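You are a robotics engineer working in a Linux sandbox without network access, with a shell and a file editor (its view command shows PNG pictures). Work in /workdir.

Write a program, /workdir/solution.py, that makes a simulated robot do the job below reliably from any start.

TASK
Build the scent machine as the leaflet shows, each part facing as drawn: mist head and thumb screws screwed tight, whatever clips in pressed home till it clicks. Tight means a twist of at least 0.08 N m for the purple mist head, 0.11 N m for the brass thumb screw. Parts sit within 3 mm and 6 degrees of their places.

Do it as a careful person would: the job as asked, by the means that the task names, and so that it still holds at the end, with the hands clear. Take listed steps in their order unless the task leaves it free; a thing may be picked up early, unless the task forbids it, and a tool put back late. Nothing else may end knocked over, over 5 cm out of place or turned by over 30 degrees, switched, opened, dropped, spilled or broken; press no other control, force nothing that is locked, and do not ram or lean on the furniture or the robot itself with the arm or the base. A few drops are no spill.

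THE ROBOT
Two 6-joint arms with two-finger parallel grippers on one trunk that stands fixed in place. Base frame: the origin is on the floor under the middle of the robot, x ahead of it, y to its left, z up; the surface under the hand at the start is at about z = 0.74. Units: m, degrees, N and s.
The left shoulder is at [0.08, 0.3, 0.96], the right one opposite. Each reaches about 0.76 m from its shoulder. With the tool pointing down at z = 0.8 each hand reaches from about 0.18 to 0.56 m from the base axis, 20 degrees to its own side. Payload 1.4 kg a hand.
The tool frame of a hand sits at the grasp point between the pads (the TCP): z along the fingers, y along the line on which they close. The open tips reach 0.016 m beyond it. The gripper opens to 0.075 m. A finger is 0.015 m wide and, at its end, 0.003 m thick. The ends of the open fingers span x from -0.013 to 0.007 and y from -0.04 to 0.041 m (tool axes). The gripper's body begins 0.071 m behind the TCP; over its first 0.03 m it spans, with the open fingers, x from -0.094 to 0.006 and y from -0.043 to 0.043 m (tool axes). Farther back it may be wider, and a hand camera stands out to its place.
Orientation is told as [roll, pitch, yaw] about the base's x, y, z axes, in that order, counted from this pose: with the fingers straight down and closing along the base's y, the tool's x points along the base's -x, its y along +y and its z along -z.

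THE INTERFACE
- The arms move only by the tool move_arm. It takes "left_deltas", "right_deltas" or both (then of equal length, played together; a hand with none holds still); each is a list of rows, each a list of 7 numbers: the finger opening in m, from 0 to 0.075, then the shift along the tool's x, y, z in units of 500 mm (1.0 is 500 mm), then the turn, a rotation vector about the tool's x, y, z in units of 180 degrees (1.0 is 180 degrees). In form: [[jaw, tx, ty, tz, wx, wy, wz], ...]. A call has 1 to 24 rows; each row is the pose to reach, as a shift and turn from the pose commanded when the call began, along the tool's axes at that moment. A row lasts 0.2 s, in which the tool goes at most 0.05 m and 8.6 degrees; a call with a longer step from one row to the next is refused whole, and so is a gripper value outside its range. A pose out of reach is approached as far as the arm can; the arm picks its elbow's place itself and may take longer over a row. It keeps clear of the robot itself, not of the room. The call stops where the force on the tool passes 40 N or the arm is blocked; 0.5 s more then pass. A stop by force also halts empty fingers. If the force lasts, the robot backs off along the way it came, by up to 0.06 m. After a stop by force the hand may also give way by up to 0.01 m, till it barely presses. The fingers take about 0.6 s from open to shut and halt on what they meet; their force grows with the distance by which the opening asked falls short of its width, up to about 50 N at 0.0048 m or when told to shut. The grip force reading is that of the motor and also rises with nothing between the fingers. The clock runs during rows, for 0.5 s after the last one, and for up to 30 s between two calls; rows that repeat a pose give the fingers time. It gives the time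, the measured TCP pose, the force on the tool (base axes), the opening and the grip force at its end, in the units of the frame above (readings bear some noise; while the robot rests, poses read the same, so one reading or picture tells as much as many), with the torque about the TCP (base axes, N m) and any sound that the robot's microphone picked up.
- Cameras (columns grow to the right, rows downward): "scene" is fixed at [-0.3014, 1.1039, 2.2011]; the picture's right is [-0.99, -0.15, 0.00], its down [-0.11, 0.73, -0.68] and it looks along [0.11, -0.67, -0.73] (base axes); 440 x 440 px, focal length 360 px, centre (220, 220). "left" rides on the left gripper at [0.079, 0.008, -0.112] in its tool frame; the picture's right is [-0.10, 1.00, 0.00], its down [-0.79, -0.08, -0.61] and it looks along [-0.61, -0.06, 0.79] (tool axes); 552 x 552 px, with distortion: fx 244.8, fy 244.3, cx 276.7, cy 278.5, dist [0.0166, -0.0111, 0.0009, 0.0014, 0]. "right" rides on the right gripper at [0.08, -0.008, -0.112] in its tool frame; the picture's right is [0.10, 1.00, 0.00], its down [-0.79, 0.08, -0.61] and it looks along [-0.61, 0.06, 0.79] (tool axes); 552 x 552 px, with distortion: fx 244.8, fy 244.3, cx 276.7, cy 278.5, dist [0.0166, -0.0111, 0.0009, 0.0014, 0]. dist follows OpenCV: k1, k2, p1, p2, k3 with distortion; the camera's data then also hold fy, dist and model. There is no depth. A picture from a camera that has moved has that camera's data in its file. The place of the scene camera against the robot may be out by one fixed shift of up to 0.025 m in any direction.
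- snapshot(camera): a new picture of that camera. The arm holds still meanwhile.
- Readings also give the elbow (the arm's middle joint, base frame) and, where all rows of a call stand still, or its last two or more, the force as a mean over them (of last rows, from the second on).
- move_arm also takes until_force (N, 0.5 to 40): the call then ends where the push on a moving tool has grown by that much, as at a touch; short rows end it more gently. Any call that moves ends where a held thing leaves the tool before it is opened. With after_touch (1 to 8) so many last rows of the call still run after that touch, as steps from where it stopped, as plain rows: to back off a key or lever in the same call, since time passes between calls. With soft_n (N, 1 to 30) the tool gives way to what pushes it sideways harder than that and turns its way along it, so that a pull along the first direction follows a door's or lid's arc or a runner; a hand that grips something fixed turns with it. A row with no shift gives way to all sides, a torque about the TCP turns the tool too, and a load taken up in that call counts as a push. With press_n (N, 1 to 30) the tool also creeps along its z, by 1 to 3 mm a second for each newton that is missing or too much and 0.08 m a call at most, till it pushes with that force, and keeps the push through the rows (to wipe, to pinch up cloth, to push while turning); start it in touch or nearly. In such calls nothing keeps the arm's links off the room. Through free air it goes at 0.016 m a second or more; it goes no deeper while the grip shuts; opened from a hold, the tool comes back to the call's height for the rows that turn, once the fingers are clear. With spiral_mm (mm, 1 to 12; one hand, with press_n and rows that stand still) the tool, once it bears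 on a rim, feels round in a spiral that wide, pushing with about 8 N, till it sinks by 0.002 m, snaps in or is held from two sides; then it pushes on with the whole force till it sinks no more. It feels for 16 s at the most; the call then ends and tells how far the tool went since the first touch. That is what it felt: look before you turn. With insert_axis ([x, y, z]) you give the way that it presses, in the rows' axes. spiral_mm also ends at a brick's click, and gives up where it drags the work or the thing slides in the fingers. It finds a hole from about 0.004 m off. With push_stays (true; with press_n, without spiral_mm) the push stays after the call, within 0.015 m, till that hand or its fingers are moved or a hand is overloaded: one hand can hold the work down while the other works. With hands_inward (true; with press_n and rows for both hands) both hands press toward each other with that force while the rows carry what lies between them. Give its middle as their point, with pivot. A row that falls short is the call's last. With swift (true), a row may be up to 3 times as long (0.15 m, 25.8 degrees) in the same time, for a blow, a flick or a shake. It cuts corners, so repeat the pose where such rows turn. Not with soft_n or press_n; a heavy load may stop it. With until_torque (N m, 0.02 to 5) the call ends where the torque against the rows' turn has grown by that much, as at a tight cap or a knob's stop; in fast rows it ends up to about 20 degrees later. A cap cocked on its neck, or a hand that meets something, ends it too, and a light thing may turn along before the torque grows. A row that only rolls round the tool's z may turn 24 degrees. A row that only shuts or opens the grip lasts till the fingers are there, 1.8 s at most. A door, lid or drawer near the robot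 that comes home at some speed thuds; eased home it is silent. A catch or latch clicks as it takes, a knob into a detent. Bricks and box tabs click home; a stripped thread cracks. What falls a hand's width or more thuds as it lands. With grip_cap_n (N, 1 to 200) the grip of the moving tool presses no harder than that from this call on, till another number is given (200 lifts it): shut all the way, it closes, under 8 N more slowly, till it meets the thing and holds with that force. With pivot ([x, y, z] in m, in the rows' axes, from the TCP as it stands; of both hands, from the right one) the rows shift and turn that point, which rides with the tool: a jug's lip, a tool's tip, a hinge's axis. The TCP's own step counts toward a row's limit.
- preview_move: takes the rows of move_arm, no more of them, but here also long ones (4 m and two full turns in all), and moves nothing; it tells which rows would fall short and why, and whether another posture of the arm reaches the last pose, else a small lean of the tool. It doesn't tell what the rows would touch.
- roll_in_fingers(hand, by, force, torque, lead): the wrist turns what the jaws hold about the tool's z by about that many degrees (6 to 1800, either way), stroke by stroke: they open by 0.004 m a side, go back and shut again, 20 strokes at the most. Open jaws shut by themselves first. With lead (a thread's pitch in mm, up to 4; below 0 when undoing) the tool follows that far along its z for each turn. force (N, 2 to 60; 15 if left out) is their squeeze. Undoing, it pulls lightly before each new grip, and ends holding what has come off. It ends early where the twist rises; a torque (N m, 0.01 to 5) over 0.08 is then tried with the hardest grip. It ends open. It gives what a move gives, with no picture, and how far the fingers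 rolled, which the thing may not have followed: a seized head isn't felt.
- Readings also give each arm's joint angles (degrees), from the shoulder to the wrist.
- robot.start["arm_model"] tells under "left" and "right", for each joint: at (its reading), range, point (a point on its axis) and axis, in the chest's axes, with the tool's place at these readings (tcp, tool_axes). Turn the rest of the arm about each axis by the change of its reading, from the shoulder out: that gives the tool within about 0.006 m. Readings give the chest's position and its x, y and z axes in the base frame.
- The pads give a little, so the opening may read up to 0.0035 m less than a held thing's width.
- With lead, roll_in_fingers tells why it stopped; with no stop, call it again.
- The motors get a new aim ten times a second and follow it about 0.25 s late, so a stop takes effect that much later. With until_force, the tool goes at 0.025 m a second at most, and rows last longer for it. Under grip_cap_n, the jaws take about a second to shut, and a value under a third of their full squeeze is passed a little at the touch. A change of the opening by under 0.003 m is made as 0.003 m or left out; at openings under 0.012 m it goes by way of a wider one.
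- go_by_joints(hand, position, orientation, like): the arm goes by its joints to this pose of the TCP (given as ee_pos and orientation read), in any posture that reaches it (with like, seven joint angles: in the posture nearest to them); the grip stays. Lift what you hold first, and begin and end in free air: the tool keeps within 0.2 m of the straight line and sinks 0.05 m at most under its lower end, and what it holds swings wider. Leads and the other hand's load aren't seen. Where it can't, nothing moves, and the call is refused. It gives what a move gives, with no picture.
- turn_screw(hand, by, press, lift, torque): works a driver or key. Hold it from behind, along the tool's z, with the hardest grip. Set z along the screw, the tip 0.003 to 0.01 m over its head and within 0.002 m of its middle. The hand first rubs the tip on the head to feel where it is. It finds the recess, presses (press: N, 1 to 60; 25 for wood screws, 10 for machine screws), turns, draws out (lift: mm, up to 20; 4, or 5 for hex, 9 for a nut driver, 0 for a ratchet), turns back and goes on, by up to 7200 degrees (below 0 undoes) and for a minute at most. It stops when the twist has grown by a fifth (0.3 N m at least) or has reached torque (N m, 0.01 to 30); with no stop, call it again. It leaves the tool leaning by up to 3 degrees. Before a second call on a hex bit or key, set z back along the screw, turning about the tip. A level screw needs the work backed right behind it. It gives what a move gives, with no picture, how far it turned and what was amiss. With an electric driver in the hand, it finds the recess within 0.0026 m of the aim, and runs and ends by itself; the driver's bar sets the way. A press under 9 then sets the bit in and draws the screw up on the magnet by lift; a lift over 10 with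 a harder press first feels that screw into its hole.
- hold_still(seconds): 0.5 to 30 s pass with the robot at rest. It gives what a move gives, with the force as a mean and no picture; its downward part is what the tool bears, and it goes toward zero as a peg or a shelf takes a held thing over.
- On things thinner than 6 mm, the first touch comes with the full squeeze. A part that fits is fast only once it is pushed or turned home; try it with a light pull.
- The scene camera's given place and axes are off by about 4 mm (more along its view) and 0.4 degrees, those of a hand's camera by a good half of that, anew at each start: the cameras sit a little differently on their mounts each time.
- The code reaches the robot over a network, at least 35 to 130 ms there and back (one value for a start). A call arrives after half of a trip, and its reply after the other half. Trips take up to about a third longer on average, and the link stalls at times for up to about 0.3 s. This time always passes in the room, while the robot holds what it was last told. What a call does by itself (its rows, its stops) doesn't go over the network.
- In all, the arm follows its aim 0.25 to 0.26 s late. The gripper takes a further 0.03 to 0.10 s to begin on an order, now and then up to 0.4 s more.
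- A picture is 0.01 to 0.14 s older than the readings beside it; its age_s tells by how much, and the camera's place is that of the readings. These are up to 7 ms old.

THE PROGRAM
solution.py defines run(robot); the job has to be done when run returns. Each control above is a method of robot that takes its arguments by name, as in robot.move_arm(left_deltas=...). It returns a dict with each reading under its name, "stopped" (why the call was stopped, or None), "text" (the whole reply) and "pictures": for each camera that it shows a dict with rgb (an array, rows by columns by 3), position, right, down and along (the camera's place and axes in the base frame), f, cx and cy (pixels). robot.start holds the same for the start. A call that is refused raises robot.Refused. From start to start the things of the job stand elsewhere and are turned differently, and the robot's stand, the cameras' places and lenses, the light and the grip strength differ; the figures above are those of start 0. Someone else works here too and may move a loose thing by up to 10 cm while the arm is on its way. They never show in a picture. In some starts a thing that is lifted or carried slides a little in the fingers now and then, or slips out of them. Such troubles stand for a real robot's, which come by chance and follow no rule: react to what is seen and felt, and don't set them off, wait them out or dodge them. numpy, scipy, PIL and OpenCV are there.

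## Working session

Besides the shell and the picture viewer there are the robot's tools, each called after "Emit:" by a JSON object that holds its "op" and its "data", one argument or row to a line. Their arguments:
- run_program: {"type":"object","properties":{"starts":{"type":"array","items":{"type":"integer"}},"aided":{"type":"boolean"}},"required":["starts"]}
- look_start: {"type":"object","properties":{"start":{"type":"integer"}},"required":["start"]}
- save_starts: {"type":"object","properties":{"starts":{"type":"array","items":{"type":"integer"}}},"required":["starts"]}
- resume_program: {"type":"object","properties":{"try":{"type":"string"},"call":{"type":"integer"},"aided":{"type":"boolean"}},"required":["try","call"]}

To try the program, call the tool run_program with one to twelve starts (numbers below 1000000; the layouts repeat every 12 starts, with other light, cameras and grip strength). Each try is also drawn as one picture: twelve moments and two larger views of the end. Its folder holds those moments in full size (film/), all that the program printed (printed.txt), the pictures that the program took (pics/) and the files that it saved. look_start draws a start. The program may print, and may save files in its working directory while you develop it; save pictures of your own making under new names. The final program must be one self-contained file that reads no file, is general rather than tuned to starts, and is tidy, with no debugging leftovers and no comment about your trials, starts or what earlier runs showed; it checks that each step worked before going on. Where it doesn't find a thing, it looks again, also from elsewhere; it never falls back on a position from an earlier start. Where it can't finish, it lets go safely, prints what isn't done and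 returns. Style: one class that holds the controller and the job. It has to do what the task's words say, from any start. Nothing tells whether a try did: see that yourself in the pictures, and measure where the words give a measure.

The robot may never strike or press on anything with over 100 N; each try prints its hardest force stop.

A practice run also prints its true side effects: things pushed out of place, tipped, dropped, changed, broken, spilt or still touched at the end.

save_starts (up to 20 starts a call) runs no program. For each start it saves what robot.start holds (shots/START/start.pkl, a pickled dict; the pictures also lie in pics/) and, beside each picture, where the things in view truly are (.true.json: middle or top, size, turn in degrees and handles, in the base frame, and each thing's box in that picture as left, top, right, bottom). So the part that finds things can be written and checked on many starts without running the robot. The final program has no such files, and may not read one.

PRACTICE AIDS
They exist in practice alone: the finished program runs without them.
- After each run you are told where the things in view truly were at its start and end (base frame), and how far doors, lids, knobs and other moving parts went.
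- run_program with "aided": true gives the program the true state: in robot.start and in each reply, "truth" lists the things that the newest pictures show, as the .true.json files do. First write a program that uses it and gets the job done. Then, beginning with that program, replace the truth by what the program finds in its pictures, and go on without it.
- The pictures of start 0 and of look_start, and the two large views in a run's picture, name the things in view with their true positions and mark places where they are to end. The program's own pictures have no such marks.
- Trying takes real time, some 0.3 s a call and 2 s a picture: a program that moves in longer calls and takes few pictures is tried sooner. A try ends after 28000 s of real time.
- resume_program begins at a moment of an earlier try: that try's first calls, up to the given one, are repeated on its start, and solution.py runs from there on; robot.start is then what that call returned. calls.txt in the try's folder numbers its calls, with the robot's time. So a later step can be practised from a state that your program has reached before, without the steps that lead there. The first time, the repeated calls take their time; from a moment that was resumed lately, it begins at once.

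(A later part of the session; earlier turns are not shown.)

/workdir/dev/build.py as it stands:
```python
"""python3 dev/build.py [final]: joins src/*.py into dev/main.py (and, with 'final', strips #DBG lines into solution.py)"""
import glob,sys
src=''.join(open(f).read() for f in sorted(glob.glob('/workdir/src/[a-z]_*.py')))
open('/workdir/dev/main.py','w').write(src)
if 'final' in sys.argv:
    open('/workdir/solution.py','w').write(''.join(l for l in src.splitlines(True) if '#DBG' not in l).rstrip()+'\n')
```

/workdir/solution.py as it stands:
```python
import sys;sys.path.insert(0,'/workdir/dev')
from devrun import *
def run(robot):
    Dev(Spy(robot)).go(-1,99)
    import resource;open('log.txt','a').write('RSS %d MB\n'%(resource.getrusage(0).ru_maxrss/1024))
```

```bash
cd /workdir; python3 dev/build.py; python3 - <<'E'
import glob
for f in sorted(glob.glob('src/[a-z]_*.py')):
    for i,l in enumerate(open(f),1):
        if '#DBG' not in l and len(l.rstrip('\n'))>120: print(f,i,len(l.rstrip()),l.rstrip())
E
echo; grep -n '#' src/*.py | grep -v '#DBG' | cut -c1-200
```

```text
src/b_shapes.py 93 122              box(80, 30, -150, -122, None, 30), *placed(at(79, 0, -112) @ about("y", -37.7), [box(26, 44, -26, 2, None)])]
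src/f_grasp.py 55 124     "screw": [("y", 20, (0, 0, 7), 0), ("y", 20, (0, 0, 9.5), 0.5), ("y", 4.8, (0, 0, -6), 1), ("z", 11, (0, 7, 6.5), 1.5)],
src/f_grasp.py 100 123     *pose, spin = (a.ravel() for a in np.meshgrid((400, 460, 520), (-50, 0, 50), (150, 190, 230), np.arange(-150, -20, 20),
src/m_class.py 20 121     """T is a thing's pose, if known, place its pose on the chassis once it is in, and tries where it was reached for."""
src/n_see.py 68 121         x, y, yaw = (a.ravel() for a in np.mgrid[320:760:25, -540:541:25, -180:180 if thing.kind == "chassis" else 0:15])
src/o_move.py 33 123         """Takes the command, which a push leaves unknown, back to where the tool is, unless the other hand is too near."""
src/q_handle.py 11 121     def offers(self, hand, part, poses, margins, prices=0.0, upright=0.0, askew=((0, 0),), rise=45, give=0.0, blind=0.0):
src/q_handle.py 50 125         return {hand: self.offers(hand, part, part.T @ turns, margins, 0.0, upright, askew, give=3 * bold, blind=2.5 * light)
src/q_handle.py 124 124         cov = carried(spread([slide, 0.4 + 0.2 * slid, slide], [0.8 + 0.7 * slid, swing, 0.8 + 0.7 * slid]), tool, T[:3, 3])
src/q_handle.py 134 122         """How the held part lies in the fingers; a hand that is free takes a second picture if it seems to have moved."""
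src/q_handle.py 172 129         if part.kind == "card" and all(chips_side([v], v.T @ inv(self.mount[hand]) @ part.grip).trace() < 3 for v in part.views):
src/q_handle.py 220 128         self.close_in(hand, part, inv(part.T) @ offer.tool[g], g, self.look(hand, part), spread([2.5, 2.5, 0.8], [1.5, 1.5, 3]))
src/q_handle.py 288 122         room = 4 * np.maximum(*(distance_transform_edt(relief == level) for level in (0, TRAY_FLOOR))) - part.shape.radius
src/q_handle.py 311 125         prices = np.r_[np.arange(len(turns) - 1) // len(alike), 6] + np.ptp(apply(turns, part.shape.corners)[..., 2], 1) / 24
src/q_handle.py 362 125             far = {hand: norm((T @ step.place)[:, :2, 3] - [SHOULDER_X, s * SHOULDER_Y], axis=1) for hand, s in SIDE.items()}
src/q_handle.py 363 130             side, nearer = "left" if part.T is None or part.T[1, 3] > self.chassis.T[1, 3] else "right", np.minimum(*far.values())
src/r_job.py 5 121         """The cheapest way to turn a part by passing it to the other hand and back: its cost, first grasp and passes."""
src/r_job.py 41 121         there = {hand: self.offers(hand, part, goals, [(4, 0), (2, 0.5)], early, 1 + 10 * step.twist, rise=step.rim + 38)
src/r_job.py 162 123         """Corrects the grip on a part that bears on its rim, along the line of sight: the camera judges distance worst."""
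src/r_job.py 277 127             T = self.viewpoint(hand, (self.chassis.T @ place)[:3, 3] + [0, 0, 6 + 45 * (part is self.cover)], views, 140, part)
src/r_job.py 312 122         yaw, pitch, spin = (a.ravel() for a in np.meshgrid(np.arange(0, 360, 15), (0, 15, 30, -15, 42, 54), (0, 90, -90)))

src/a_geom.py:17:# ---------------------------------------------------------------- rigid motions
src/a_geom.py:91:# ---------------------------------------------------------------- the arms
src/a_geom.py:98:JOINT_MAX = np.array([173.0, 118, 143, 87, 177, 117])  # with the elbow folded farther, the hand meets the body
src/a_geom.py:102:JOINT_STIFFNESS = np.array([80.0, 80, 80, 11, 11, 11])  # N m for each radian
src/a_geom.py:176:# ---------------------------------------------------------------- solids made of convex pieces
src/b_shapes.py:1:# ---------------------------------------------------------------- the kit and the gripper
src/b_shapes.py:44:UPRIGHT = about("x", 90)  # stands flat pieces on edge, their upper faces toward -y
src/b_shapes.py:68:# The ways in which each part can rest square on a flat top, the usual one first.
src/b_shapes.py:73:COVER_TO_TRAY = at(y=-69)  # the kit comes with the cover on the back half of the parts tray
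src/b_shapes.py:77:# Sections through a finger, from the tip back: z, the span in x, and the span in y beyond half the opening.
src/c_vision.py:1:# ---------------------------------------------------------------- seeing
src/c_vision.py:3:EDGE_NOISE = 0.6  # pixels, for one of many neighbouring edge samples
src/d_search.py:2:# Each colour after white balance on the table: hue (None: neutral), its tolerance, ranges of saturation and value.
src/d_search.py:23:SURE, LIKELY, POSSIBLE = 1.0, 0.6, 0.45  # merits of a fit
src/d_search.py:24:INNER, OUTER = 64, 48  # template points within and just around an outline
src/d_search.py:61:    size = picture["rgb"].shape[1], int(0.635 * len(picture["rgb"]))  # the gripper's body fills the rest
src/e_plan.py:1:# ---------------------------------------------------------------- room for the gripper
src/e_plan.py:3:MAP_CORNER, MAP_SIZE = np.array([150.0, -800.0]), (900, 1600)  # one cell a millimetre
src/e_plan.py:4:BATCH = 400  # so many poses are tested at a time
src/f_grasp.py:1:# ---------------------------------------------------------------- the leaflet, and ways to hold its parts
src/f_grasp.py:35:# The turns by which a part may be taken for itself.
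src/f_grasp.py:40:# Parts whose top the cameras cannot tell from their other sides, and the turns that they miss.
src/f_grasp.py:42:# Where a part may be pinched: the closing axis, the width, the point between the pads, and a price.
src/f_grasp.py:61:KNURLS = {"mist head": (15, 30, 30), "screw": (20, 20, 200)}  # for screwing: the TCP's height, the width, the grip
src/f_grasp.py:62:APPROACH = 28.0  # the last stretch to a part runs along the fingers
src/f_grasp.py:63:SIGHT_LINE = np.linspace([79, 0, -112 - APPROACH], [0, 0, 8], 16)[:-2]  # from the camera, before that stretch
src/f_grasp.py:64:ASIDE = 110.0  # how far to their own sides the hands wait before and after they meet
src/f_grasp.py:67:STUBBY = "wheel", "nozzle"  # best taken from straight above, and passed on by way of the table
src/f_grasp.py:68:FAINT = "bottle", "tube", "mist head"  # their outlines tell little about their distance
src/f_grasp.py:69:ELBOW_ROOM = 24.0  # parts nearer than this to where the chassis is to stand are set aside first
src/f_grasp.py:70:FOOT = skin([box(230, 135, 0, 0.1, None)], 20)  # points under the chassis
src/f_grasp.py:71:EMPTY = 1.5  # fingers that shut closer than this hold nothing
src/f_grasp.py:72:PAD = -1.5  # the middle of the pads in the tool's x
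src/f_grasp.py:81:        # Off its middle, the chassis swings in the fingers unless they close toward that middle.
src/m_class.py:1:# ---------------------------------------------------------------- the controller and the job
src/m_class.py:4:# Poses for a first look, as x, y (to the hand's own side), z, yaw and pitch.
src/m_class.py:8:HEADROOM = 55  # kept free on the way, for parts that lie where they are not expected
src/m_class.py:29:MISHAPS = Trouble, ArithmeticError, LookupError, ValueError  # the others come from pictures that make no sense
src/m_class.py:39:        self.drift = {hand: np.eye(4) for hand in SIDE}  # what the last picture showed beyond the errors
src/m_class.py:40:        self.sag = {hand: np.zeros(6) for hand in SIDE}  # how far the joints give under a heavy load
src/m_class.py:42:        self.aim = {hand: self.read_pose(hand) for hand in SIDE}  # the pose last commanded
src/m_class.py:56:        self.marks = []  # the things by which the cameras find their places
src/m_class.py:59:    # ------------------------------------------------------------ readings
src/n_see.py:1:    # ------------------------------------------------------------ looking
src/o_move.py:1:    # ------------------------------------------------------------ moving
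src/p_survey.py:2:    # ------------------------------------------------------------ finding things
src/q_handle.py:2:    # ------------------------------------------------------------ planning a grasp
src/q_handle.py:97:    # ------------------------------------------------------------ picking up and letting go
src/q_handle.py:125:        if slid or part.kind in FAINT:  # distance is judged worst
src/q_handle.py:140:        if doubt and free:  # against another background
src/q_handle.py:151:            least = SURE + 0.1 if part.kind == "fan" else LIKELY  # black on black, its slot passes for a part of it
src/q_handle.py:191:        if part.kind == "card" and gap_over(ground, apply(target, tips)) < 6:  # so thin that the tips have to scrape
src/q_handle.py:356:    # ------------------------------------------------------------ the chassis
src/r_job.py:2:    # ------------------------------------------------------------ fitting a part
src/r_job.py:75:        if part is self.cover and plan.passes is not None:  # once it is held, the cover hides the chassis
src/r_job.py:137:            # Where the rim has tipped the part in the fingers, the next try goes toward its lower side.
src/r_job.py:238:        inward, short, far = (-1, 6, 9) if part is self.cover else (1, 4.5, 14)  # the tool trails by much of that
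src/r_job.py:263:            except Trouble:  # the robot ends a push that it takes for a collision
src/r_job.py:290:            if part.kind in ("fan", "filter"):  # these may stand on a corner in their slots
src/r_job.py:418:            # The joints' friction may stop a brisk stroke, so only slow ones count as a test.
src/r_job.py:433:    # ------------------------------------------------------------ the job
src/r_job.py:444:        if kind in ("strap", "wheel") and part.misfits:  # these go on one way up only
```

```bash
cd /workdir; cat src/q_handle.py | cut -c1-260
```

```text
    # ------------------------------------------------------------ planning a grasp

    def strain(self, hand, T, rise=45, least=3.0):
        """A price for how awkward each tool pose is for the arm; infinite with less room than that to its limits."""
        (q, spare), (_, above) = (joints_for(hand, self.errors[hand], at(z=lift) @ T) for lift in (0, rise))
        spare, tilt = np.minimum(spare, above), slope(-T[..., :3, 2])
        price = (tilt / 45) ** 2 + 0.12 * np.maximum(12 - spare, 0) + (np.maximum(48 - q[..., 2], 0) / 12) ** 2
        return np.where((spare > least) & (tilt < 72 - 2 * least), price, np.inf)

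    def offers(self, hand, part, poses, margins, prices=0.0, upright=0.0, askew=((0, 0),), rise=45, give=0.0, blind=0.0):
        """For each grasp on a part at one of these poses: the lowest price, with its pose, tool pose and opening.

        margins: the room beside each pad and its price. askew: by how much the fingers may lean
        and swivel against the part, which turns into line as they shut. blind: the price for
        not having the part in sight on the way.
        """
        grasps, room, (lean, swivel) = grasps_of(part.kind), self.room(part), np.transpose(askew)
        T = poses[:, None, None] @ grasps.poses @ (at(z=8 - np.abs(lean) / 6) @ about("x", lean))[:, None]
        T[..., :3, :3] = about("z", swivel)[:, None, :3, :3] @ T[..., :3, :3]
        T = (T @ at(z=-8)).reshape(-1, len(grasps.poses), 4, 4)
        prices = (np.ones(len(poses)) * prices)[:, None] + np.abs(lean) / 6 + np.abs(swivel) / 8
        cost = np.array([self.strain(hand, row, rise) for row in T])
        cost += prices.reshape(-1, 1) + upright * slope(-T[..., :3, 2]) / 45
        angle = np.radians(np.tile(np.abs(swivel), len(poses)))[:, None]
        widths, every = (grasps.widths + 14 * np.sin(angle)) / np.cos(angle), np.arange(len(grasps.poses))
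        best = SimpleNamespace(cost=every + np.inf, row=every * 0, jaw=every * 0.0)
        for row in np.argsort(cost, 0)[:np.isfinite(cost).sum(0).max()]:
            for margin, extra in margins:
                g = np.flatnonzero(cost[row, every] + extra < best.cost - 0.1)
                jaw = np.minimum(widths[row[g], g] + 2 * margin, JAW_OPEN)
                total = cost[row[g], g] + extra + crowding(room, T[row[g], g], jaw, give)
                free = np.isfinite(total)
                total[free] += crowding(room, T[row[g], g][free] @ at(z=-APPROACH), jaw[free])
                total[free] += 0.01 * crowding(room, T[row[g], g][free], widths[row[g], g][free] + 3, give + 1)
                total += blind * (gap_over(room[1], apply(T[row[g], g], SIGHT_LINE)) < 0)
                better = total < best.cost[g]
                g = g[better]
                best.cost[g], best.row[g], best.jaw[g] = total[better], row[g], jaw[better]
        best.pose, best.tool = poses[best.row // len(askew)], T[best.row, every]
        return best

    def ways_to_take(self, part, bold):
        """Each hand's offers for a part where it lies; bold ones come closer to other things, and askew."""
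        turns, light = part.turns, part.kind not in HEAVY
        leans = (0, -12, 12) if light and len(turns) <= 8 else (0,)
        swivels = (0, -15, 15, -30, 30) if light and bold else (0,)
        margins = [(8, 0), (4, 0.8)] + [(2.5, 2.5)] * bold
        askew, upright = list(product(leans, swivels)), 3 * (part.kind in STUBBY)
        return {hand: self.offers(hand, part, part.T @ turns, margins, 0.0, upright, askew, give=3 * bold, blind=2.5 * light)
                for hand in SIDE}

    def reach_to_meet(self, hand, T):
        """The least room to the joint limits on a hand's way to each of these meeting poses."""
        return np.min([joints_for(hand, self.errors[hand], pose)[1] for pose in (T, *way_to_meet(hand, T, 2))], 0)

    def meeting(self, giver, poses, part, grasps, widths):
        """The giver's best pose, of these, for both hands to have their grasps on a part; None if there is none."""
        taker, relief = OTHER[giver], np.maximum(self.room(part)[12], HEADROOM)
        pairs = np.stack([poses, poses @ inv(grasps[0]) @ grasps[1]], 1)
        wrists = apply(pairs, -WRIST_TO_TCP[None])[..., 0, 1]
        pairs = pairs[SIDE[giver] * (wrists[:, 0] - wrists[:, 1]) > 150]
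        spare = np.minimum(self.reach_to_meet(giver, pairs[:, 0]), self.reach_to_meet(taker, pairs[:, 1]))
        price = pairs[:, 0, 2, 3] / 150 - np.minimum(spare, 22) / 10
        for k in np.flatnonzero(spare > 7)[np.argsort(price[spare > 7])[:30]]:
            gaps = []
            for n, hand in enumerate((giver, taker)):
                way, jaw = way_to_meet(hand, pairs[k, n], 6), min(widths[n] + 14, JAW_OPEN)
                points = apply(way, np.concatenate(hand_points(jaw, 3)))
                gaps += [gap_over(relief, points).min() - 20,
                         hands_apart(inv(pairs[k, 1 - n]) @ way, widths[1 - n], jaw).min() - 6,
                         -depth_in(part.shape, apply(grasps[n] @ inv(pairs[k, n]), points)).max() - 4]
            if min(gaps) > 0:
                return pairs[k, 0]
        return None

    def plan_handover(self, giver, part, held, first, second):
        """The cheapest way to pass a part on, from one of the grasps held (prices: first) to any (prices: second)."""
        grasps, turns = grasps_of(part.kind), part.turns[::1 + len(part.turns) // 12]
        a, b, s = (k.ravel() for k in np.meshgrid(np.argsort(first)[:70], np.argsort(second)[:120], range(len(turns))))
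        relative = inv(held.poses)[a] @ turns[s] @ grasps.poses[b]
        cost = first[a] + second[b] + np.where(relative[:, 2, 2] < 0.3, 0, np.inf)
        poses = meeting_poses(giver)
        poses = poses[self.reach_to_meet(giver, poses) > 7]
        order = np.argsort(cost)[:min(np.isfinite(cost).sum(), 6000)]
        for k in (order[start:start + 300] for start in range(0, len(order), 300)):
            gap = np.min([hands_apart(relative[k], held.widths[a[k]] + u, grasps.widths[b[k]] + v)
                          for u, v in ((0, 14), (10, 0))], 0)
            cost[k] += np.where(gap > 2.5, 0.3 * np.maximum(6 - gap, 0), np.inf)
            for j in k[np.argsort(cost[k])[:min((gap > 2.5).sum(), 12)]]:
                pair = held.poses[a[j]], turns[s[j]] @ grasps.poses[b[j]]
                T = self.meeting(giver, poses, part, pair, (held.widths[a[j]], grasps.widths[b[j]]))
                if T is not None:
                    return SimpleNamespace(cost=cost[j], first=a[j], second=b[j], turn=turns[s[j]], T=T)
        return None

    # ------------------------------------------------------------ picking up and letting go

    def steer(self, hand, T, step=6.0):
        """Moves the tool straight to T, allowing for how far it trails its command just now."""
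        goal = self.command(hand, T, np.clip(self.trail(hand) - self.sag[hand], -2, 2))
        self.play(hand, stepped(self.aim[hand], goal, step, min(step / 2, 7)))

    def settle(self, hand, T, tolerance, tries=3):
        """Nudges the tool till it is at T."""
        for _ in range(tries):
            off = step_between(self.tool(hand), T)
            if norm(off * [1, 1, 0.3, 0.3, 0.3, 0.5]) < tolerance:
                break
            self.steer(hand, T, 3.0)
        self.note("settled", step_between(T, self.tool(hand)))  #DBG

    def shut(self, hand, part, width, force):
        """Shuts the fingers on a part, and checks that they stop at its width."""
        self.set_jaw(hand, 0, grip_cap_n=force)
        if not max(width - 4.5, EMPTY) < self.opening(hand) < width + 2.5:
            raise Trouble("the fingers shut to %.0f mm on the %s" % (self.opening(hand), part.kind))

    def fit_held(self, hand, views, slide, swing):
        """Fits the held part in views of it, where it may have slid and swung about that much since it was gripped."""
        part, camera = self.held[hand], views[-1].T
        tool, views = camera @ inv(self.mount[hand]), [SimpleNamespace(**dict(vars(view), T=camera)) for view in views]
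        T, slid = tool @ part.gripped, slide > 2
        cov = carried(spread([slide, 0.4 + 0.2 * slid, slide], [0.8 + 0.7 * slid, swing, 0.8 + 0.7 * slid]), tool, T[:3, 3])
        if slid or part.kind in FAINT:  # distance is judged worst
            depth = np.r_[unit(T[:3, 3] - camera[:3, 3]), 0, 0, 0] / (part.shape.radius / 14 if slid else 0.5)
            cov = inv(inv(cov) + np.outer(depth, depth))
        fit = self.refit(part, views, T, cov) if slid else self.judge(part, views, tool @ part.grip, cov, T)
        fit.grip, fit.slid = inv(tool) @ fit.T, slid
        self.note("held", part.kind, slide, swing, fit.merit, fit.support, step_between(part.gripped, fit.grip))  #DBG
        return fit

    def see_held(self, hand, view, free=True):
        """How the held part lies in the fingers; a hand that is free takes a second picture if it seems to have moved."""
        part = self.held[hand]
        swings, views = part.touched or part.kind in ("card", *HEAVY), [view]
        rest = 1.3, 2.5 if swings else 0.8
        still, swung = self.fit_held(hand, views, *rest), self.fit_held(hand, views, 4, 12)
        doubt = swung.merit > still.merit + 0.12
        if doubt and free:  # against another background
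            self.play(hand, at(z=[12, 24]) @ self.aim[hand])
            part.views = [self.view_from(hand)]
            self.play(hand, at(z=[-12, -24]) @ self.aim[hand])
            views = part.views + views
            swung = self.fit_held(hand, views, 4, 12)
        if part.views:
            still = self.fit_held(hand, part.views[-2:] + [view], *rest)
        if doubt:
            swung.merit -= 0.02 if swings else 0.12
            moved = max(swung, self.fit_held(hand, views, 4, 1.5), key=lambda fit: fit.merit)
            least = SURE + 0.1 if part.kind == "fan" else LIKELY  # black on black, its slot passes for a part of it
            if moved.merit > max(still.merit + 0.14, least) and moved.support > still.support + 0.04:
                return moved
        return still

    def check_held(self, hand, view):
        """Refines the grip on the held part by a view, and makes sure that it is still there."""
        part = self.held[hand]
        if self.opening(hand) < max(part.width - 4.5, EMPTY):
            raise Trouble("the %s has slipped out" % part.kind)
        fit = self.see_held(hand, view)
        self.note("HELD", part.kind, "slid" * fit.slid, fit.merit, step_between(part.gripped, fit.grip))  #DBG
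        self.picture(view, part, fit.T, "held")  #DBG
        part.views.append(view)
        part.unseen = 0 if fit.merit > 0.4 else part.unseen + 1
        if part.unseen > 1:
            raise Trouble("the %s is not in the fingers as it should be" % part.kind)
        if not part.unseen:
            part.grip, part.gripped = fit.grip, fit.grip if fit.slid else part.gripped
        part.T = view.T @ inv(self.mount[hand]) @ part.grip
        if part.kind == "card": self.note("sides", likeness([view], part.shape, part.T @ EITHER_WAY))  #DBG
        if part.kind == "card" and all(chips_side([v], v.T @ inv(self.mount[hand]) @ part.grip).trace() < 3 for v in part.views):
            part.grip = part.gripped = part.grip @ chips_side([view], part.T)
            raise Trouble("the card is held the wrong way round")

    def close_in(self, hand, part, grasp, g, view, cov):
        """From just short of a part: fits it once more, moves in to the grasp number g and shuts the fingers."""
        grasps, fit = grasps_of(part.kind), self.refit(part, [view], part.T, cov)
        self.note("before", part.kind, fit.merit, fit.support, step_between(part.T, fit.T))  #DBG
        self.picture(view, part, fit.T, "before")  #DBG
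        if fit.merit > POSSIBLE + 0.05:
            part.T = fit.T
        elif in_sight(view, apply(part.T, hull_points(part.kind)), self.others(part)).mean() > 0.4 or self.together:
            raise Trouble("the %s is not where it was" % part.kind)
        target = part.T @ grasp
        for short in (22, 4):
            self.steer(hand, target @ at(z=-short))
        self.steer(hand, target, 3.0)
        self.settle(hand, target, 1.0)
        tips, ground = hand_points(self.opening(hand))[0], self.room(part)[1]
        if part.kind == "card" and gap_over(ground, apply(target, tips)) < 6:  # so thin that the tips have to scrape
            self.touch_down(hand)
            self.note("scrape", gap_over(ground, apply(target, tips)), gap_over(ground, apply(self.tool(hand), tips)), step_between(target, self.tool(hand)))  #DBG
            self.drift[hand] = at(z=-np.clip(gap_over(ground, apply(self.tool(hand), tips)), -3, 3)) @ self.drift[hand]
        off = step_between(np.eye(4), inv(target) @ self.tool(hand))
        self.shut(hand, part, grasps.widths[g], 200 if part.kind in HEAVY else 45)
        self.held = dict.fromkeys(SIDE) | {hand: part}
        part.grip = part.gripped = inv(grasps.poses[g] @ nudged(np.eye(4), off * [1, 0, 1, 0, 1, 0]))
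        part.width, part.views, part.touched, part.unseen = grasps.widths[g], [], False, 0

    def lift_out(self, hand, rise):
        """Lifts the held part straight up, but leaves it in the machine if it is stuck there."""
        start, part = self.tool(hand), self.held[hand]
        inside = part.kind not in HEAVY and beside_chassis(self.chassis.T, part) < 0
        self.slide(hand, at(z=rise) @ start, 5.0)
        self.note("rose", rise, (self.tool(hand) - start)[2, 3])  #DBG
        if inside and (self.tool(hand) - start)[2, 3] < rise - 14:
            self.slide(hand, start, 5.0)
            self.let_go(hand, part.width + 10)
            raise Trouble("the %s is stuck" % part.kind)

    def pick(self, hand, part, offer, g):
        """Takes a part by the grasp number g of an offer."""
        part.T = part.home = offer.pose[g]
        starts = at(z=[0, 25, 50]) @ offer.tool[g] @ at(z=-APPROACH)
        sight_lines = np.linspace((starts @ self.mount[hand])[:, :3, 3], part.T[:3, 3], 30, axis=1)[:, :-4]
        in_view = (gap_over(self.room(part)[3], sight_lines) > 0) | (part.kind in HEAVY)
        self.note("raised", in_view)  #DBG
        self.travel(hand, starts[in_view.argmax()], offer.jaw[g])
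        self.close_in(hand, part, inv(part.T) @ offer.tool[g], g, self.look(hand, part), spread([2.5, 2.5, 0.8], [1.5, 1.5, 3]))
        self.clicks, raised = 0, at(z=25) @ self.tool(hand)
        self.lift_out(hand, 25)
        for _ in range(2 * (part.kind in HEAVY)):
            self.sag[hand] = self.trail(hand)
            self.slide(hand, raised, 5.0)
        self.check_held(hand, self.view_from(hand))

    def hand_over(self, giver, part, prices):
        """Passes a part to the other hand, whose grasps have these prices; gives the number of the new grasp."""
        taker, grasps, width = OTHER[giver], grasps_of(part.kind), part.width
        held = SimpleNamespace(poses=inv(part.grip)[None], widths=np.array([width]))
        plan = self.plan_handover(giver, part, held, np.zeros(1), prices)
        if plan is None:
            raise Trouble("the %s cannot be handed over as it is held" % part.kind)
        grasp = plan.turn @ grasps.poses[plan.second]
        self.note("handover", plan.cost, plan.T[:3, 3], plan.T[:3, 2], (plan.T @ part.grip @ grasp)[:3, 2], grasps.widths[plan.second])  #DBG
        self.travel(giver, way_to_meet(giver, plan.T, 2)[1])
        self.together = True
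        self.travel(taker, way_to_meet(taker, plan.T @ part.grip @ grasp, 2)[1], grasps.widths[plan.second] + 14)
        self.slide(giver, plan.T, 12.0)
        self.check_held(giver, self.view_from(giver))
        self.slide(taker, way_to_meet(taker, part.T @ grasp, 2)[0], 12.0)
        view = self.view_from(taker)
        part.T = part.T @ plan.turn
        self.close_in(taker, part, grasps.poses[plan.second], plan.second, view, spread(3, 2))
        self.withdraw(giver, width + 10)
        self.check_held(taker, self.view_from(taker))
        return plan.second

    def withdraw(self, hand, jaw):
        """Opens the fingers that far and draws them back, away from the other hand if that is near."""
        self.set_jaw(hand, jaw)
        if self.together:
            for T in way_to_meet(hand, self.tool(hand), 2):
                self.slide(hand, T, 10.0)
            self.together = False
            self.park(hand)
        else:
            self.slide(hand, self.tool(hand) @ at(z=-APPROACH), 6.0)

    def let_go(self, hand, jaw):
        part, self.held[hand], self.sag[hand] = self.held[hand], None, np.zeros(6)
        part.T = self.tool(hand) @ part.grip
        self.relax(hand, 1.5)
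        self.withdraw(hand, jaw)

    def touch_down(self, hand):
        """Lowers the tool straight, till it or what it holds bears lightly on something."""
        goal, heights = self.tool(hand), [np.inf, np.inf]
        if self.held[hand]:
            self.held[hand].views, self.held[hand].touched = [], True
        while len(heights) < 40:
            heights.append(self.tool(hand)[2, 3])
            if heights[-3] - heights[-1] < 4.5:
                return
            goal[2, 3] = heights[-1] - 6
            self.steer(hand, goal, 3.5)

    def bear_down(self, hand, start, force, point):
        """Presses straight down with a point of the tool, which is kept over its pose at the start."""
        T = at(z=(self.tool(hand) - start)[2, 3]) @ start
        self.lean(hand, np.array([T] * 6), force - np.array([6, 4, 2, 0, 0, 0]), point)
        self.note("bear", force, step_between(start, self.tool(hand)))  #DBG

    def free_spots(self, part, near, within):
        """Flat spots with room for a part, about that near a point, priced; a tray is best, as nothing rolls off it."""
        relief, inland = self.room(part)[1][::4, ::4], 4 * distance_transform_edt(self.table[::4, ::4])
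        room = 4 * np.maximum(*(distance_transform_edt(relief == level) for level in (0, TRAY_FLOOR))) - part.shape.radius
        free = (room > min(3, 30 - part.shape.radius)) & (inland > part.shape.radius + 30)
        spots = np.c_[np.argwhere(free) * 4 + MAP_CORNER, relief[free]]
        prices = (norm(spots[:, :2] - near, axis=1) / within - spots[:, 2] / 8
                  + np.maximum(30 - room[free], 0) / 8 + 0.5 * self.rng.random(len(spots)))
        prices += np.interp((np.abs(apply(inv(self.stand), spots)[:, :2]) - [115, 67.5]).max(1) - part.shape.radius,
                            (ELBOW_ROOM, ELBOW_ROOM + 1, 70), (10, 1.5, 0))
        prices += np.maximum(norm(np.abs(spots[:, :2]) - [SHOULDER_X, SHOULDER_Y], axis=1) - 420, 0) / 25
        chosen = []
        while len(chosen) < 20 and np.isfinite(prices).any():
            chosen.append(np.r_[spots[prices.argmin()], prices.min()])
            prices[norm(spots - chosen[-1][:3], axis=1) < 35] = np.inf
        return np.reshape(chosen, (-1, 4))

    def resting_places(self, hand, part):
        """Tool poses in which the held part lies on a free spot or, failing that, where it came from, priced."""
        home = (part.home @ inv(part.grip))[None]
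        if part.kind in HEAVY:
            return home, np.zeros(1)
        spots, alike = self.free_spots(part, [440, SIDE[hand] * 230], 120), part.turns[::1 + len(part.turns) // 20]
        turns = np.r_[(RESTING[part.kind][:, None] @ alike).reshape(-1, 4, 4), (DOWN @ part.grip)[None]]
        lift = -apply(turns, part.shape.corners)[..., 2].min(1)
        T = at(z=lift) @ turns @ inv(part.grip)
        prices = np.r_[np.arange(len(turns) - 1) // len(alike), 6] + np.ptp(apply(turns, part.shape.corners)[..., 2], 1) / 24
        dip = np.maximum(-apply(T, np.concatenate(hand_points(part.width + 10)))[..., 2].min(1), 0)
        T = at(*spots[:, :3].T)[:, None, None] @ ROUND[::2, None] @ at(z=dip) @ T
        prices = np.broadcast_to(spots[:, 3, None, None] + prices + dip, T.shape[:3]).ravel()
        T = T.reshape(-1, 4, 4)
        clear = gap_over(self.room()[5], apply(T @ part.grip, hull_points(part.kind))) > -1
        return np.r_[T[clear], home], np.r_[prices[clear], 15]

    def put_down(self, hand, poses=None):
        """Lays what a hand holds on a free spot, or down at one of these poses."""
        part = self.held[hand]
        T, prices = self.resting_places(hand, part) if poses is None else (poses @ inv(part.grip), 0.0)
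        cost, jaw = prices + self.strain(hand, T), min(part.width + 10, JAW_OPEN)
        order = np.argsort(cost)[:np.isfinite(cost).sum()]
        for k in (order[start:start + 500] for start in range(0, len(order), 500)):
            total = cost[k] + crowding(self.room(), at(z=2) @ T[k], jaw)
            if np.isfinite(total).any():
                self.note("put down", total.min(), (T[k[total.argmin()]] @ part.grip)[:3, 3])  #DBG
                self.travel(hand, at(z=16) @ T[k[total.argmin()]])
                break
        self.touch_down(hand)
        self.let_go(hand, jaw)

    def recover(self):
        """After a mishap: brings the hands into free air, lays down what they hold and finds the machine again."""
        for hand in sorted(SIDE, key=lambda hand: self.held[hand] is not None):
            part = self.held[hand]
            self.relax(hand)
            if part:
                self.set_jaw(hand, 0)
                part.width = self.opening(hand) + 1
            if part and self.opening(hand) < EMPTY:
                part.T = self.tool(hand) @ part.grip
                part.T[2, 3] = height(self.room()[1], part.T[:3, 3]) + 10 * (part.kind not in HEAVY)
                part, self.held[hand], self.sag[hand] = None, None, np.zeros(6)
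            if part and self.clicks:
                self.let_go(hand, part.width + 10)
            elif part:
                self.lift_out(hand, 30)
                self.put_down(hand)
            elif not self.parked[hand]:
                self.withdraw(hand, self.opening(hand) + 10)
        if not self.machine_known:
            self.locate_large(self.base())

    # ------------------------------------------------------------ the chassis

    def stand_price(self, T):
        """A price for how far the arms must reach with the chassis at each pose, and how the cover gets onto it."""
        price, covering = 0.0, np.full(len(T), 40.0)
        for step, part in zip((step for step in STEPS if step.kind != "cover"), self.parts):
            far = {hand: norm((T @ step.place)[:, :2, 3] - [SHOULDER_X, s * SHOULDER_Y], axis=1) for hand, s in SIDE.items()}
            side, nearer = "left" if part.T is None or part.T[1, 3] > self.chassis.T[1, 3] else "right", np.minimum(*far.values())
            direct, passed = ((np.maximum(way - 440, 0) / 90) ** 2 for way in (far[side], nearer))
            price += np.minimum(direct, passed + 1.5) + 40 * step.twist * (np.maximum(nearer - 450, 0) / 30) ** 2
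        grasps, step = grasps_of("cover"), next(step for step in STEPS if step.kind == "cover")
        for hand in SIDE:
            first = grasps.prices + self.strain(hand, self.cover.T @ grasps.poses)
            for g in np.flatnonzero(first < 1.5):
                tool = T @ step.place @ grasps.poses[g]
                covering = np.minimum(covering, first[g] + self.strain(hand, tool, step.rim + 45))
        return price + covering

    def stands(self):
        """Places for the chassis, one for each way that it may face, priced by reach and by the parts in the way."""
        x, y = np.mgrid[370:560:10, -200:201:10].reshape(2, -1)
        taken, inland = self.room(self.chassis, *self.parts)[12], distance_transform_edt(self.table)
        best = []
        for yaw in range(-180, 180, 15):
            T = at(x, y) @ about("z", yaw)
            edge = height(inland, apply(T, FOOT)).min(1)
            free = (height(taken, apply(T, FOOT)).max(1) == 0) & (edge > 8)
            if free.any():
                T, price = T[free], self.stand_price(T[free]) + np.maximum(2 - edge[free] / 25, 0)
                for part in self.others(*self.large.values()):
                    price += np.interp(beside_chassis(T, part), (ELBOW_ROOM, ELBOW_ROOM + 1, 70), (5, 1.5, 0))
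                best.append((T[price.argmin()], price.min()))
        return map(np.array, zip(*best, (self.chassis.T, 1e3)))

    def set_aside(self, part):
        """Takes a loose part in any way and lays it on a free spot."""
        self.locate(part)
        here, prices = self.ways_to_take(part, True), grasps_of(part.kind).prices
        hand = min(SIDE, key=lambda hand: (prices + here[hand].cost).min())
        if not np.isfinite(here[hand].cost.min()):
            raise Trouble("there is no way to take the " + part.kind)
        self.pick(hand, part, here[hand], (prices + here[hand].cost).argmin())
        self.put_down(hand)

    def plan_stand(self):
        """The cheapest way to bring the chassis to where both arms reach it well; None if it may stay."""
        chassis, plans = self.chassis, []
        stands, prices = self.stands()
        self.note("stand", self.stand_price(chassis.T[None]), prices.min())  #DBG
        propped = gap_over(widened(self.room(chassis)[1], -4), apply(chassis.T, FOOT)) < -3
        for hand in SIDE if propped or self.stand_price(chassis.T[None])[0] > prices.min() + 2 else ():
            here = self.offers(hand, chassis, chassis.T[None], [(9, 0)])
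            there = self.offers(hand, chassis, stands, [(6, 0)], 2 * prices)
            total = grasps_of("chassis").prices + here.cost + there.cost
            g = total.argmin()
            if np.isfinite(total[g]):
                plans.append(SimpleNamespace(cost=total[g], hand=hand, here=here, g=g, stand=there.pose[g]))
        return min(plans, key=lambda plan: plan.cost, default=None)

    def bring_chassis(self):
        """Moves the chassis within easy reach, once the parts that lie in its way are set aside."""
        chassis = self.chassis
        for _ in range(3):
            plan = self.plan_stand()
            if plan is None:
                return
            hand, self.stand = plan.hand, plan.stand
            self.note("plan", plan.cost, hand, plan.g, step_between(np.eye(4), plan.stand))  #DBG
            for part in self.others(*self.large.values()):
                if beside_chassis(plan.stand, part) < ELBOW_ROOM:
                    self.set_aside(part)
            self.machine_known = False
            self.pick(hand, chassis, plan.here, plan.g)
            self.travel(hand, at(z=20) @ plan.stand @ inv(chassis.grip))
            self.touch_down(hand)
            self.let_go(hand, chassis.width + 14)
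            self.move_machine(levelled(chassis.T, 0))
            self.register(hand, 6)
            self.machine_known = True
```

```bash
cd /workdir; cat src/o_move.py src/p_survey.py | cut -c1-220
```

```text
    # ------------------------------------------------------------ moving

    def reach(self, hand, T):
        """The joint readings that bring the tool to T, and the room left to the limits."""
        return joints_for(hand, self.errors[hand], inv(self.drift[hand]) @ T)

    def command(self, hand, T, give=0.0):
        """The pose to ask for so that the tool gets to T, or as near as it can, where the joints give that much."""
        return forward(hand, nearest_joints(hand, forward(hand, self.reach(hand, T)[0] + self.sag[hand] + give)))

    def trail(self, hand):
        """By how much each joint falls short of its command."""
        return inverse(hand, self.aim[hand])[0] - self.joints(hand)

    def took(self, hand, pose):
        """Notes a command that the robot has carried out, and any click that it heard meanwhile."""
        self.aim[hand] = self.read_pose(hand) if "pose is now the measured" in self.reading["text"] else pose
        self.clicks += any(sound in self.reading["text"].partition("heard")[2] for sound in ("snap", "click"))

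    def go_to(self, hand, pose):
        """Commands a pose outright, by the joints; tells whether the robot took it."""
        try:
            self.reading = self.robot.go_by_joints(
                hand=hand, position=((pose[:3, 3] + [0, 0, TABLE_HEIGHT]) / 1000).tolist(),
                orientation=Rotation.from_matrix((pose @ DOWN)[:3, :3]).as_euler("xyz", degrees=True).tolist(),
                like=list(self.reading[hand + "_joint angles"]))
        except self.robot.Refused:
            return False
        self.took(hand, pose)
        return True

    def relax(self, hand, sink=0.0):
        """Takes the command, which a push leaves unknown, back to where the tool is, unless the other hand is too near."""
        for lift in (-sink, 2, 8):
            q = nearest_joints(hand, at(z=lift) @ self.read_pose(hand)) + self.sag[hand]
            if self.go_to(hand, forward(hand, nearest_joints(hand, forward(hand, q)))):
                return

    def send(self, hand, poses, **options):
        """One call of move_arm through these commanded poses, or as near them as the arm gets."""
        poses = forward(hand, nearest_joints(hand, poses))
        steps = step_between(np.eye(4), inv(self.aim[hand]) @ poses)
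        rows = np.c_[np.full(len(steps), self.jaw[hand] / 1000), steps[:, :3] / 500, steps[:, 3:] / 180]
        try:
            self.reading = self.robot.move_arm(**{hand + "_deltas": rows.tolist()}, **options)
        except self.robot.Refused as refusal:
            raise Trouble("a move of the %s hand was refused (%s)" % (hand, refusal))
        self.took(hand, poses[-1])

    def play(self, hand, poses, jaw=None, slack=1.0, **options):
        """Runs through commanded poses, one a row; slack tells how much more than usual the tool may trail them."""
        self.jaw[hand] = self.jaw[hand] if jaw is None else min(jaw, JAW_OPEN)
        poses = np.r_[stepped(self.aim[hand], poses[0], 48, 8)[:-1], poses]
        for k in range(0, len(poses), 24):
            self.send(hand, poses[k:k + 24], **options)
            behind = np.max(apart(self.aim[hand], self.read_pose(hand)) / np.array([45, 10])) - self.sag[hand].any() / 2
            if self.reading["stopped"] or "out of reach" in self.reading["text"] or behind > slack:
                self.note("behind", apart(self.aim[hand], self.read_pose(hand)), self.joints(hand), self.trail(hand))  #DBG
                raise Trouble("the %s hand did not get through its move (%s)" % (hand, self.reading["stopped"]))

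    def lean(self, hand, poses, forces, point):
        """Takes the tool through these poses while a point, given in its axes, bears down with these forces."""
        poses = self.command(hand, poses, np.outer(forces, joint_give(hand, self.joints(hand), point)))
        self.play(hand, np.r_[stepped(self.aim[hand], poses[0], 10, 3), poses[1:]], slack=1 + np.max(forces) / 5)

    def slide(self, hand, T, step=8.0, jaw=None, **options):
        """Moves the tool straight to T, by so many mm a row."""
        self.play(hand, stepped(self.aim[hand], self.command(hand, T), step, min(step / 2, 7)), jaw, **options)

    def set_jaw(self, hand, jaw, **options):
        self.play(hand, np.array([self.aim[hand]] * 2), jaw, **options)

    def room(self, *left_out):
        """The relief of all known things but these, widened by several radii."""
        things = self.others(*left_out, *self.held.values())
        key = [thing.T.tobytes() for thing in things]
        if key != self.last_room[0]:
            relief = relief_of(things)
            self.last_room = key, {radius: widened(relief, radius) for radius in (1, 3, 5, 6, 8, 12)}
        return self.last_room[1]

    def moving_points(self, hand):
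        """Points on the gripper and on what it holds, in the tool's axes."""
        near, far = hand_points(max(self.opening(hand), self.jaw[hand]))
        part = self.held[hand]
        return np.r_[near[::5], far, apply(part.grip, hull_points(part.kind)) if part else near[:0]]

    def travel(self, hand, T, jaw=None):
        """Takes the tool to T by the lowest way that clears everything on the table."""
        if not self.parked[OTHER[hand]] and not self.together:
            self.park(OTHER[hand])
        self.jaw[hand] = self.jaw[hand] if jaw is None else min(jaw, JAW_OPEN)
        self.drift[hand], self.parked[hand] = np.eye(4), False
        if self.held[hand]:
            self.held[hand].views = []
        relief, points = np.maximum(self.room()[12], HEADROOM), self.moving_points(hand)
        start, goal = self.aim[hand], self.command(hand, T)
        line = forward(hand, np.linspace(inverse(hand, start)[0], inverse(hand, goal)[0], 50))

        def lifted(poses, level):
            q = nearest_joints(hand, at(z=np.maximum(level - poses[..., 2, 3], 0)) @ poses)
            return q, forward(hand, q)

        def clearance(q):
            return gap_over(relief, apply(true_pose(hand, self.errors[hand], q - self.sag[hand]), points))

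        for level in np.arange(line[:, 2, 3].min(), 400, 15):
            q, cruise = lifted(line, level)
            if clearance(q).min() > 18 + 15 * self.sag[hand].any():
                break
        else:
            raise Trouble("there is no free way for the %s hand" % hand)
        pace = (28, 5) if self.held[hand] else (45, 7.3)
        up, down = (lifted(end, np.linspace(end[2, 3], level, 20))[1] for end in (start, goal))
        legs = np.r_[start[None], up], np.r_[up[-1:], cruise], np.r_[down[::-1], goal[None]]
        rows = [thinned(leg, *pace) for leg in legs if np.max(apart(leg[0], leg)) > 0.01]
        self.play(hand, np.concatenate([np.r_[leg, leg[-1:]] for leg in rows] + [goal[None]]))

    def park(self, hand):
        """Takes a hand out of the way, beside the table."""
        self.parked[OTHER[hand]], other = True, self.parked[OTHER[hand]]
        try:
            self.travel(hand, parking_pose(hand))
        finally:
            self.parked[OTHER[hand]] = other
        self.parked[hand] = True

    def viewpoint(self, hand, point, taken, distance, part):
        """A hand's pose for a close look at a point, from another side than the views taken; None if there is none."""
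        yaw, pitch, far = (a.ravel() for a in np.meshgrid(np.arange(0, 360, 15), (0, 15, 30, 42), (1, 1.2, 1.5)))
        T = at(*point) @ about("z", yaw) @ about("y", -pitch) @ DOWN
        T = T @ at(*-apply(self.mount[hand], np.outer(far * distance, unit(np.array([0, -0.42, 1])))).T)
        q, spare = joints_for(hand, self.errors[hand], T)
        eyes = (T @ self.mount[hand])[:, :3, 3]
        cost = (3 * far + np.abs(pitch - 28) / 40 + np.abs(q - self.joints(hand)).max(1) / 150
                + 0.3 * np.maximum(8 - spare, 0) + 0.3 * self.rng.random(len(T)))
        for view in taken:
            cost += 5 * np.maximum(unit(eyes - point) @ unit(view.T[:3, 3] - point) - 0.6, 0)
        for thing in self.others(part):
            run = cast(thing.shape, apply(inv(thing.T), eyes), unit(point - eyes) @ thing.T[:3, :3])[0]
            cost += 4 * (run < norm(point - eyes, axis=1) - 12)
        relief = np.maximum(self.room()[12], HEADROOM)
        clear = gap_over(relief, apply(T, np.concatenate(hand_points(JAW_OPEN, 2)))) > 22
        cost[~clear | (spare < 2)] = np.inf
        return T[cost.argmin()] if np.isfinite(cost.min()) else None

    def view_from(self, hand):
        view = self.snap(hand)
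        self.mask_fingers(view)
        return view

    def look(self, hand, part):
        """A view of a part from where the hand is, corrected by the machine if that is near, or by the landmarks."""
        view, base = self.view_from(hand), self.base()
        if not self.anchor(view):
            self.follow_tray(view)
        if part and part.kind not in HEAVY and beside_chassis(self.chassis.T, part) < ELBOW_ROOM:
            seen = self.sight(base, view, base.T, 5)
            self.note("by machine", seen.support, step_between(base.T, seen.T))  #DBG
            if seen.support > 0.55:
                self.drift[hand], view.T = (base.T @ inv(seen.T) @ T for T in (self.drift[hand], view.T))
        return view

    def look_at(self, point, taken=(), distance=160.0, part=None):
        """A list of one close view of a point, or an empty one where no hand gets there."""
        for hand in sorted(SIDE, key=lambda hand: -SIDE[hand] * point[1]):
            T = self.viewpoint(hand, point, taken, distance, part)
            if T is not None:
                self.travel(hand, T, JAW_OPEN)
                return [self.look(hand, part)]
        return []

    # ------------------------------------------------------------ finding things

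    def overview(self, lift):
        """Pictures of the whole table from well above it."""
        views = []
        for hand in SIDE:
            for x, y, z, yaw, pitch in OVERVIEW:
                self.travel(hand, hand_pose(hand, x, y, z + lift, yaw, pitch), JAW_OPEN)
                views.append(self.snap(hand))
        return views

    def sweep(self, spots, earlier=()):
        """Close views of many spots on the table, from other sides than the earlier ones."""
        views = []
        for side in sorted(SIDE, key=self.parked.get):
            for x, y in sorted((s for s in spots if (s[1] > 0) == (side == "left")), key=lambda s: (abs(s[1]), s[0])):
                point = np.array([x, y, 0.0])
                point[2] = 10 + height(self.room()[1], point)
                if height(self.table, point) and point[2] < 130:
                    near = [view for view in (*earlier, *views) if norm(view.point - point) < 200]
                    for view in self.look_at(point, near, 175):
                        view.point = point
                        views.append(view)
        return views

    def take_stock(self):
        """Finds the large things, calibrates the arms on them and finds the parts."""
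        for hand in SIDE:
            self.parked[hand] = self.go_to(hand, parking_pose(hand))
        views = self.overview(0)
        for hand in SIDE:
            self.fit_mount(hand, [view for view in views if view.hand == hand][::2])
        for lift in (25, -15, None):
            self.place_cameras(views)
            for view in views:
                self.mask_fingers(view)
            self.calibrate_arms(views)
            if len(self.marks) == len(LANDMARKS) and self.cover.T is not None or lift is None:
                break
            views += self.overview(lift)
        if self.chassis.T is None or self.cover.T is None:
            raise Trouble("the chassis or the cover is not to be seen")
        self.find_table(views)
        close = self.sweep(WHOLE_TABLE)
        self.follow(self.cover, self.showing(self.cover, self.cover.T, views + close)[:5], 6)
        self.cover.T = levelled(self.cover.T, TRAY_FLOOR)
        self.marks = [thing for thing in self.marks if thing is not self.chassis]
        self.views = views + close  #DBG
        self.save("stock")  #DBG
        self.hunt(self.parts, views, close, SURE)
        if any(part.T is None for part in self.parts):
            close += self.sweep(np.add(WHOLE_TABLE, (-30, 65)), close)
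            self.hunt(self.parts, views, close, SURE)

    def hunt(self, parts, views, close, sure):
        """Searches for those parts that are missing, and adds close views of each find that is not that sure."""
        ruled_out = []
        for _ in range(3):
            missing = [part for part in parts if part.T is None]
            if missing and (views or close):
                self.search(missing, [*views, *close], ruled_out)
            doubtful = [(part, part.T) for part in missing if part.T is not None and part.merit < sure]
            for part, T in doubtful:
                close += self.examine(part)
                ruled_out += [(part.kind, T)] * (part.T is None)
            if not doubtful:
                return

    def examine(self, part):
        """Takes close views of a part from several sides and gives them; forgets its pose if it is not there."""
        middle = colour_middle(part.shape)[None]
        views, point = [], apply(part.T, middle)[0]
        for _ in range(4 if part.kind == "bridge" else 2):
            for view in self.look_at(point, views, 150, part):
                view.point = point
                views.append(view)
        if not views:
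            part.T = None
            return views
        colour, ground = main_colour(part.shape), self.ground(part)
        rest = [without(view, self.others(part), CONFUSED.get(colour, [colour])) for view in views]
        fit = self.refit(part, views, part.T, spread([3, 3, 1.5], 4))
        fit.rank = fit.merit - oddness(part.kind, fit.T) - 0.04
        self.note("examine", part.kind, fit.merit, fit.support, step_between(part.T, fit.T))  #DBG
        for again in (False, True):
            if not again or POSSIBLE < fit.merit < SURE + 0.1:
                anew = self.fit_about(part, rest, apply(fit.T, middle)[0] if again else point, ground)
                self.note("  anew", anew and (round(anew.merit, 2), round(anew.support, 2), step_between(part.T, anew.T)))  #DBG
                fit = anew if anew and anew.rank > fit.rank else fit
        plain = [without(view, self.others(part)) for view in views] if colour == "brown" else views
        fit.T = right_way_up(part.kind, plain, fit.T, part.T[:3, 2])
        for view in views: self.picture(view, part, fit.T, "examine")  #DBG
        part.merit = fit.merit - 0.1 * min(sum(apart(fit.T, T)[0] < 10 for T in part.tries), 3)
        twin = any(other.kind == part.kind and apart(other.T, fit.T)[0] < 10 for other in self.others(part))
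        part.T = fit.T if part.merit > LIKELY and not twin else None
        return views

    def locate(self, part):
        """Makes sure where a loose part is, searching ever farther afield if it is not where it was."""
        rounds, views = [WHOLE_TABLE, np.add(WHOLE_TABLE, (-30, 65))], []
        if part.T is not None:
            ring = apply(about("z", np.arange(0, 360, 60)), np.array([[100.0, 0, 0]]))[:, 0]
            rounds = [[], (part.T[:3, 3] + ring)[:, :2]] + rounds
            views += self.examine(part)
        for spots in rounds:
            if part.T is None:
                views += self.sweep(spots, views)
                self.hunt([part], [], views, np.inf)
        if part.T is None:
            part.tries, part.misses = [], part.misses + 1
            raise Trouble("the %s is not to be found" % part.kind)
        part.turns, part.misses = SYMMETRY[part.kind], 0
        if part.kind in LOOK_ALIKE and part.T[2, 2] > 0.9:
            part.turns = part.turns[part.turns[:, 2, 2] > 0.9]

    def move_machine(self, T):
        """Notes where the chassis is, with all that is in it."""
        for thing in (self.chassis, self.cover, *self.parts):
            if thing.place is not None:
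                thing.T = None if T is None else T @ thing.place

    def base(self):
        """What shows best where the machine is."""
        return self.chassis if self.cover.place is None else self.cover

    def locate_large(self, thing):
        """Makes sure where the chassis or the cover is, and searches the table for it if it has been moved."""
        last, views = thing.T, []
        for _ in range(2):
            views += self.look_at(last[:3, 3] + [0, 0, 0.7 * thing.shape.corners[:, 2].max()], views, 230, thing)
        if not self.follow(thing, views, 7):
            views += self.overview(20)
            for view in views:
                self.mask_fingers(view)
            if thing.place is not None:
                self.move_machine(None)
            if not self.find_large(thing, views, 10):
                thing.T = last
        if thing.place is not None:
            self.move_machine(levelled(thing.T @ inv(thing.place), 0))
        self.machine_known |= thing is self.base()

    def register(self, hand, doubt=1.0):
        """A view from where the hand is, by which the machine's place is set as this arm finds it."""
        view, base = self.view_from(hand), self.base()
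        seen = self.sight(base, view, base.T, doubt)
        for wider in (6, 12):
            if seen.support < 0.55:
                seen = max(seen, self.sight(base, view, base.T, wider), key=lambda seen: seen.support)
        self.note("register", doubt, seen.support, seen.count, step_between(base.T, seen.T))  #DBG
        if seen.support < 0.49:
            self.picture(view, base, seen.T, "lost")  #DBG
            self.machine_known = False
            raise Trouble("the machine is not where it was")
        level = levelled(seen.T, base.T[2, 3])
        self.drift[hand], view.T = (level @ inv(seen.T) @ T for T in (self.drift[hand], view.T))
        self.move_machine(level @ inv(base.place))
        return view
```

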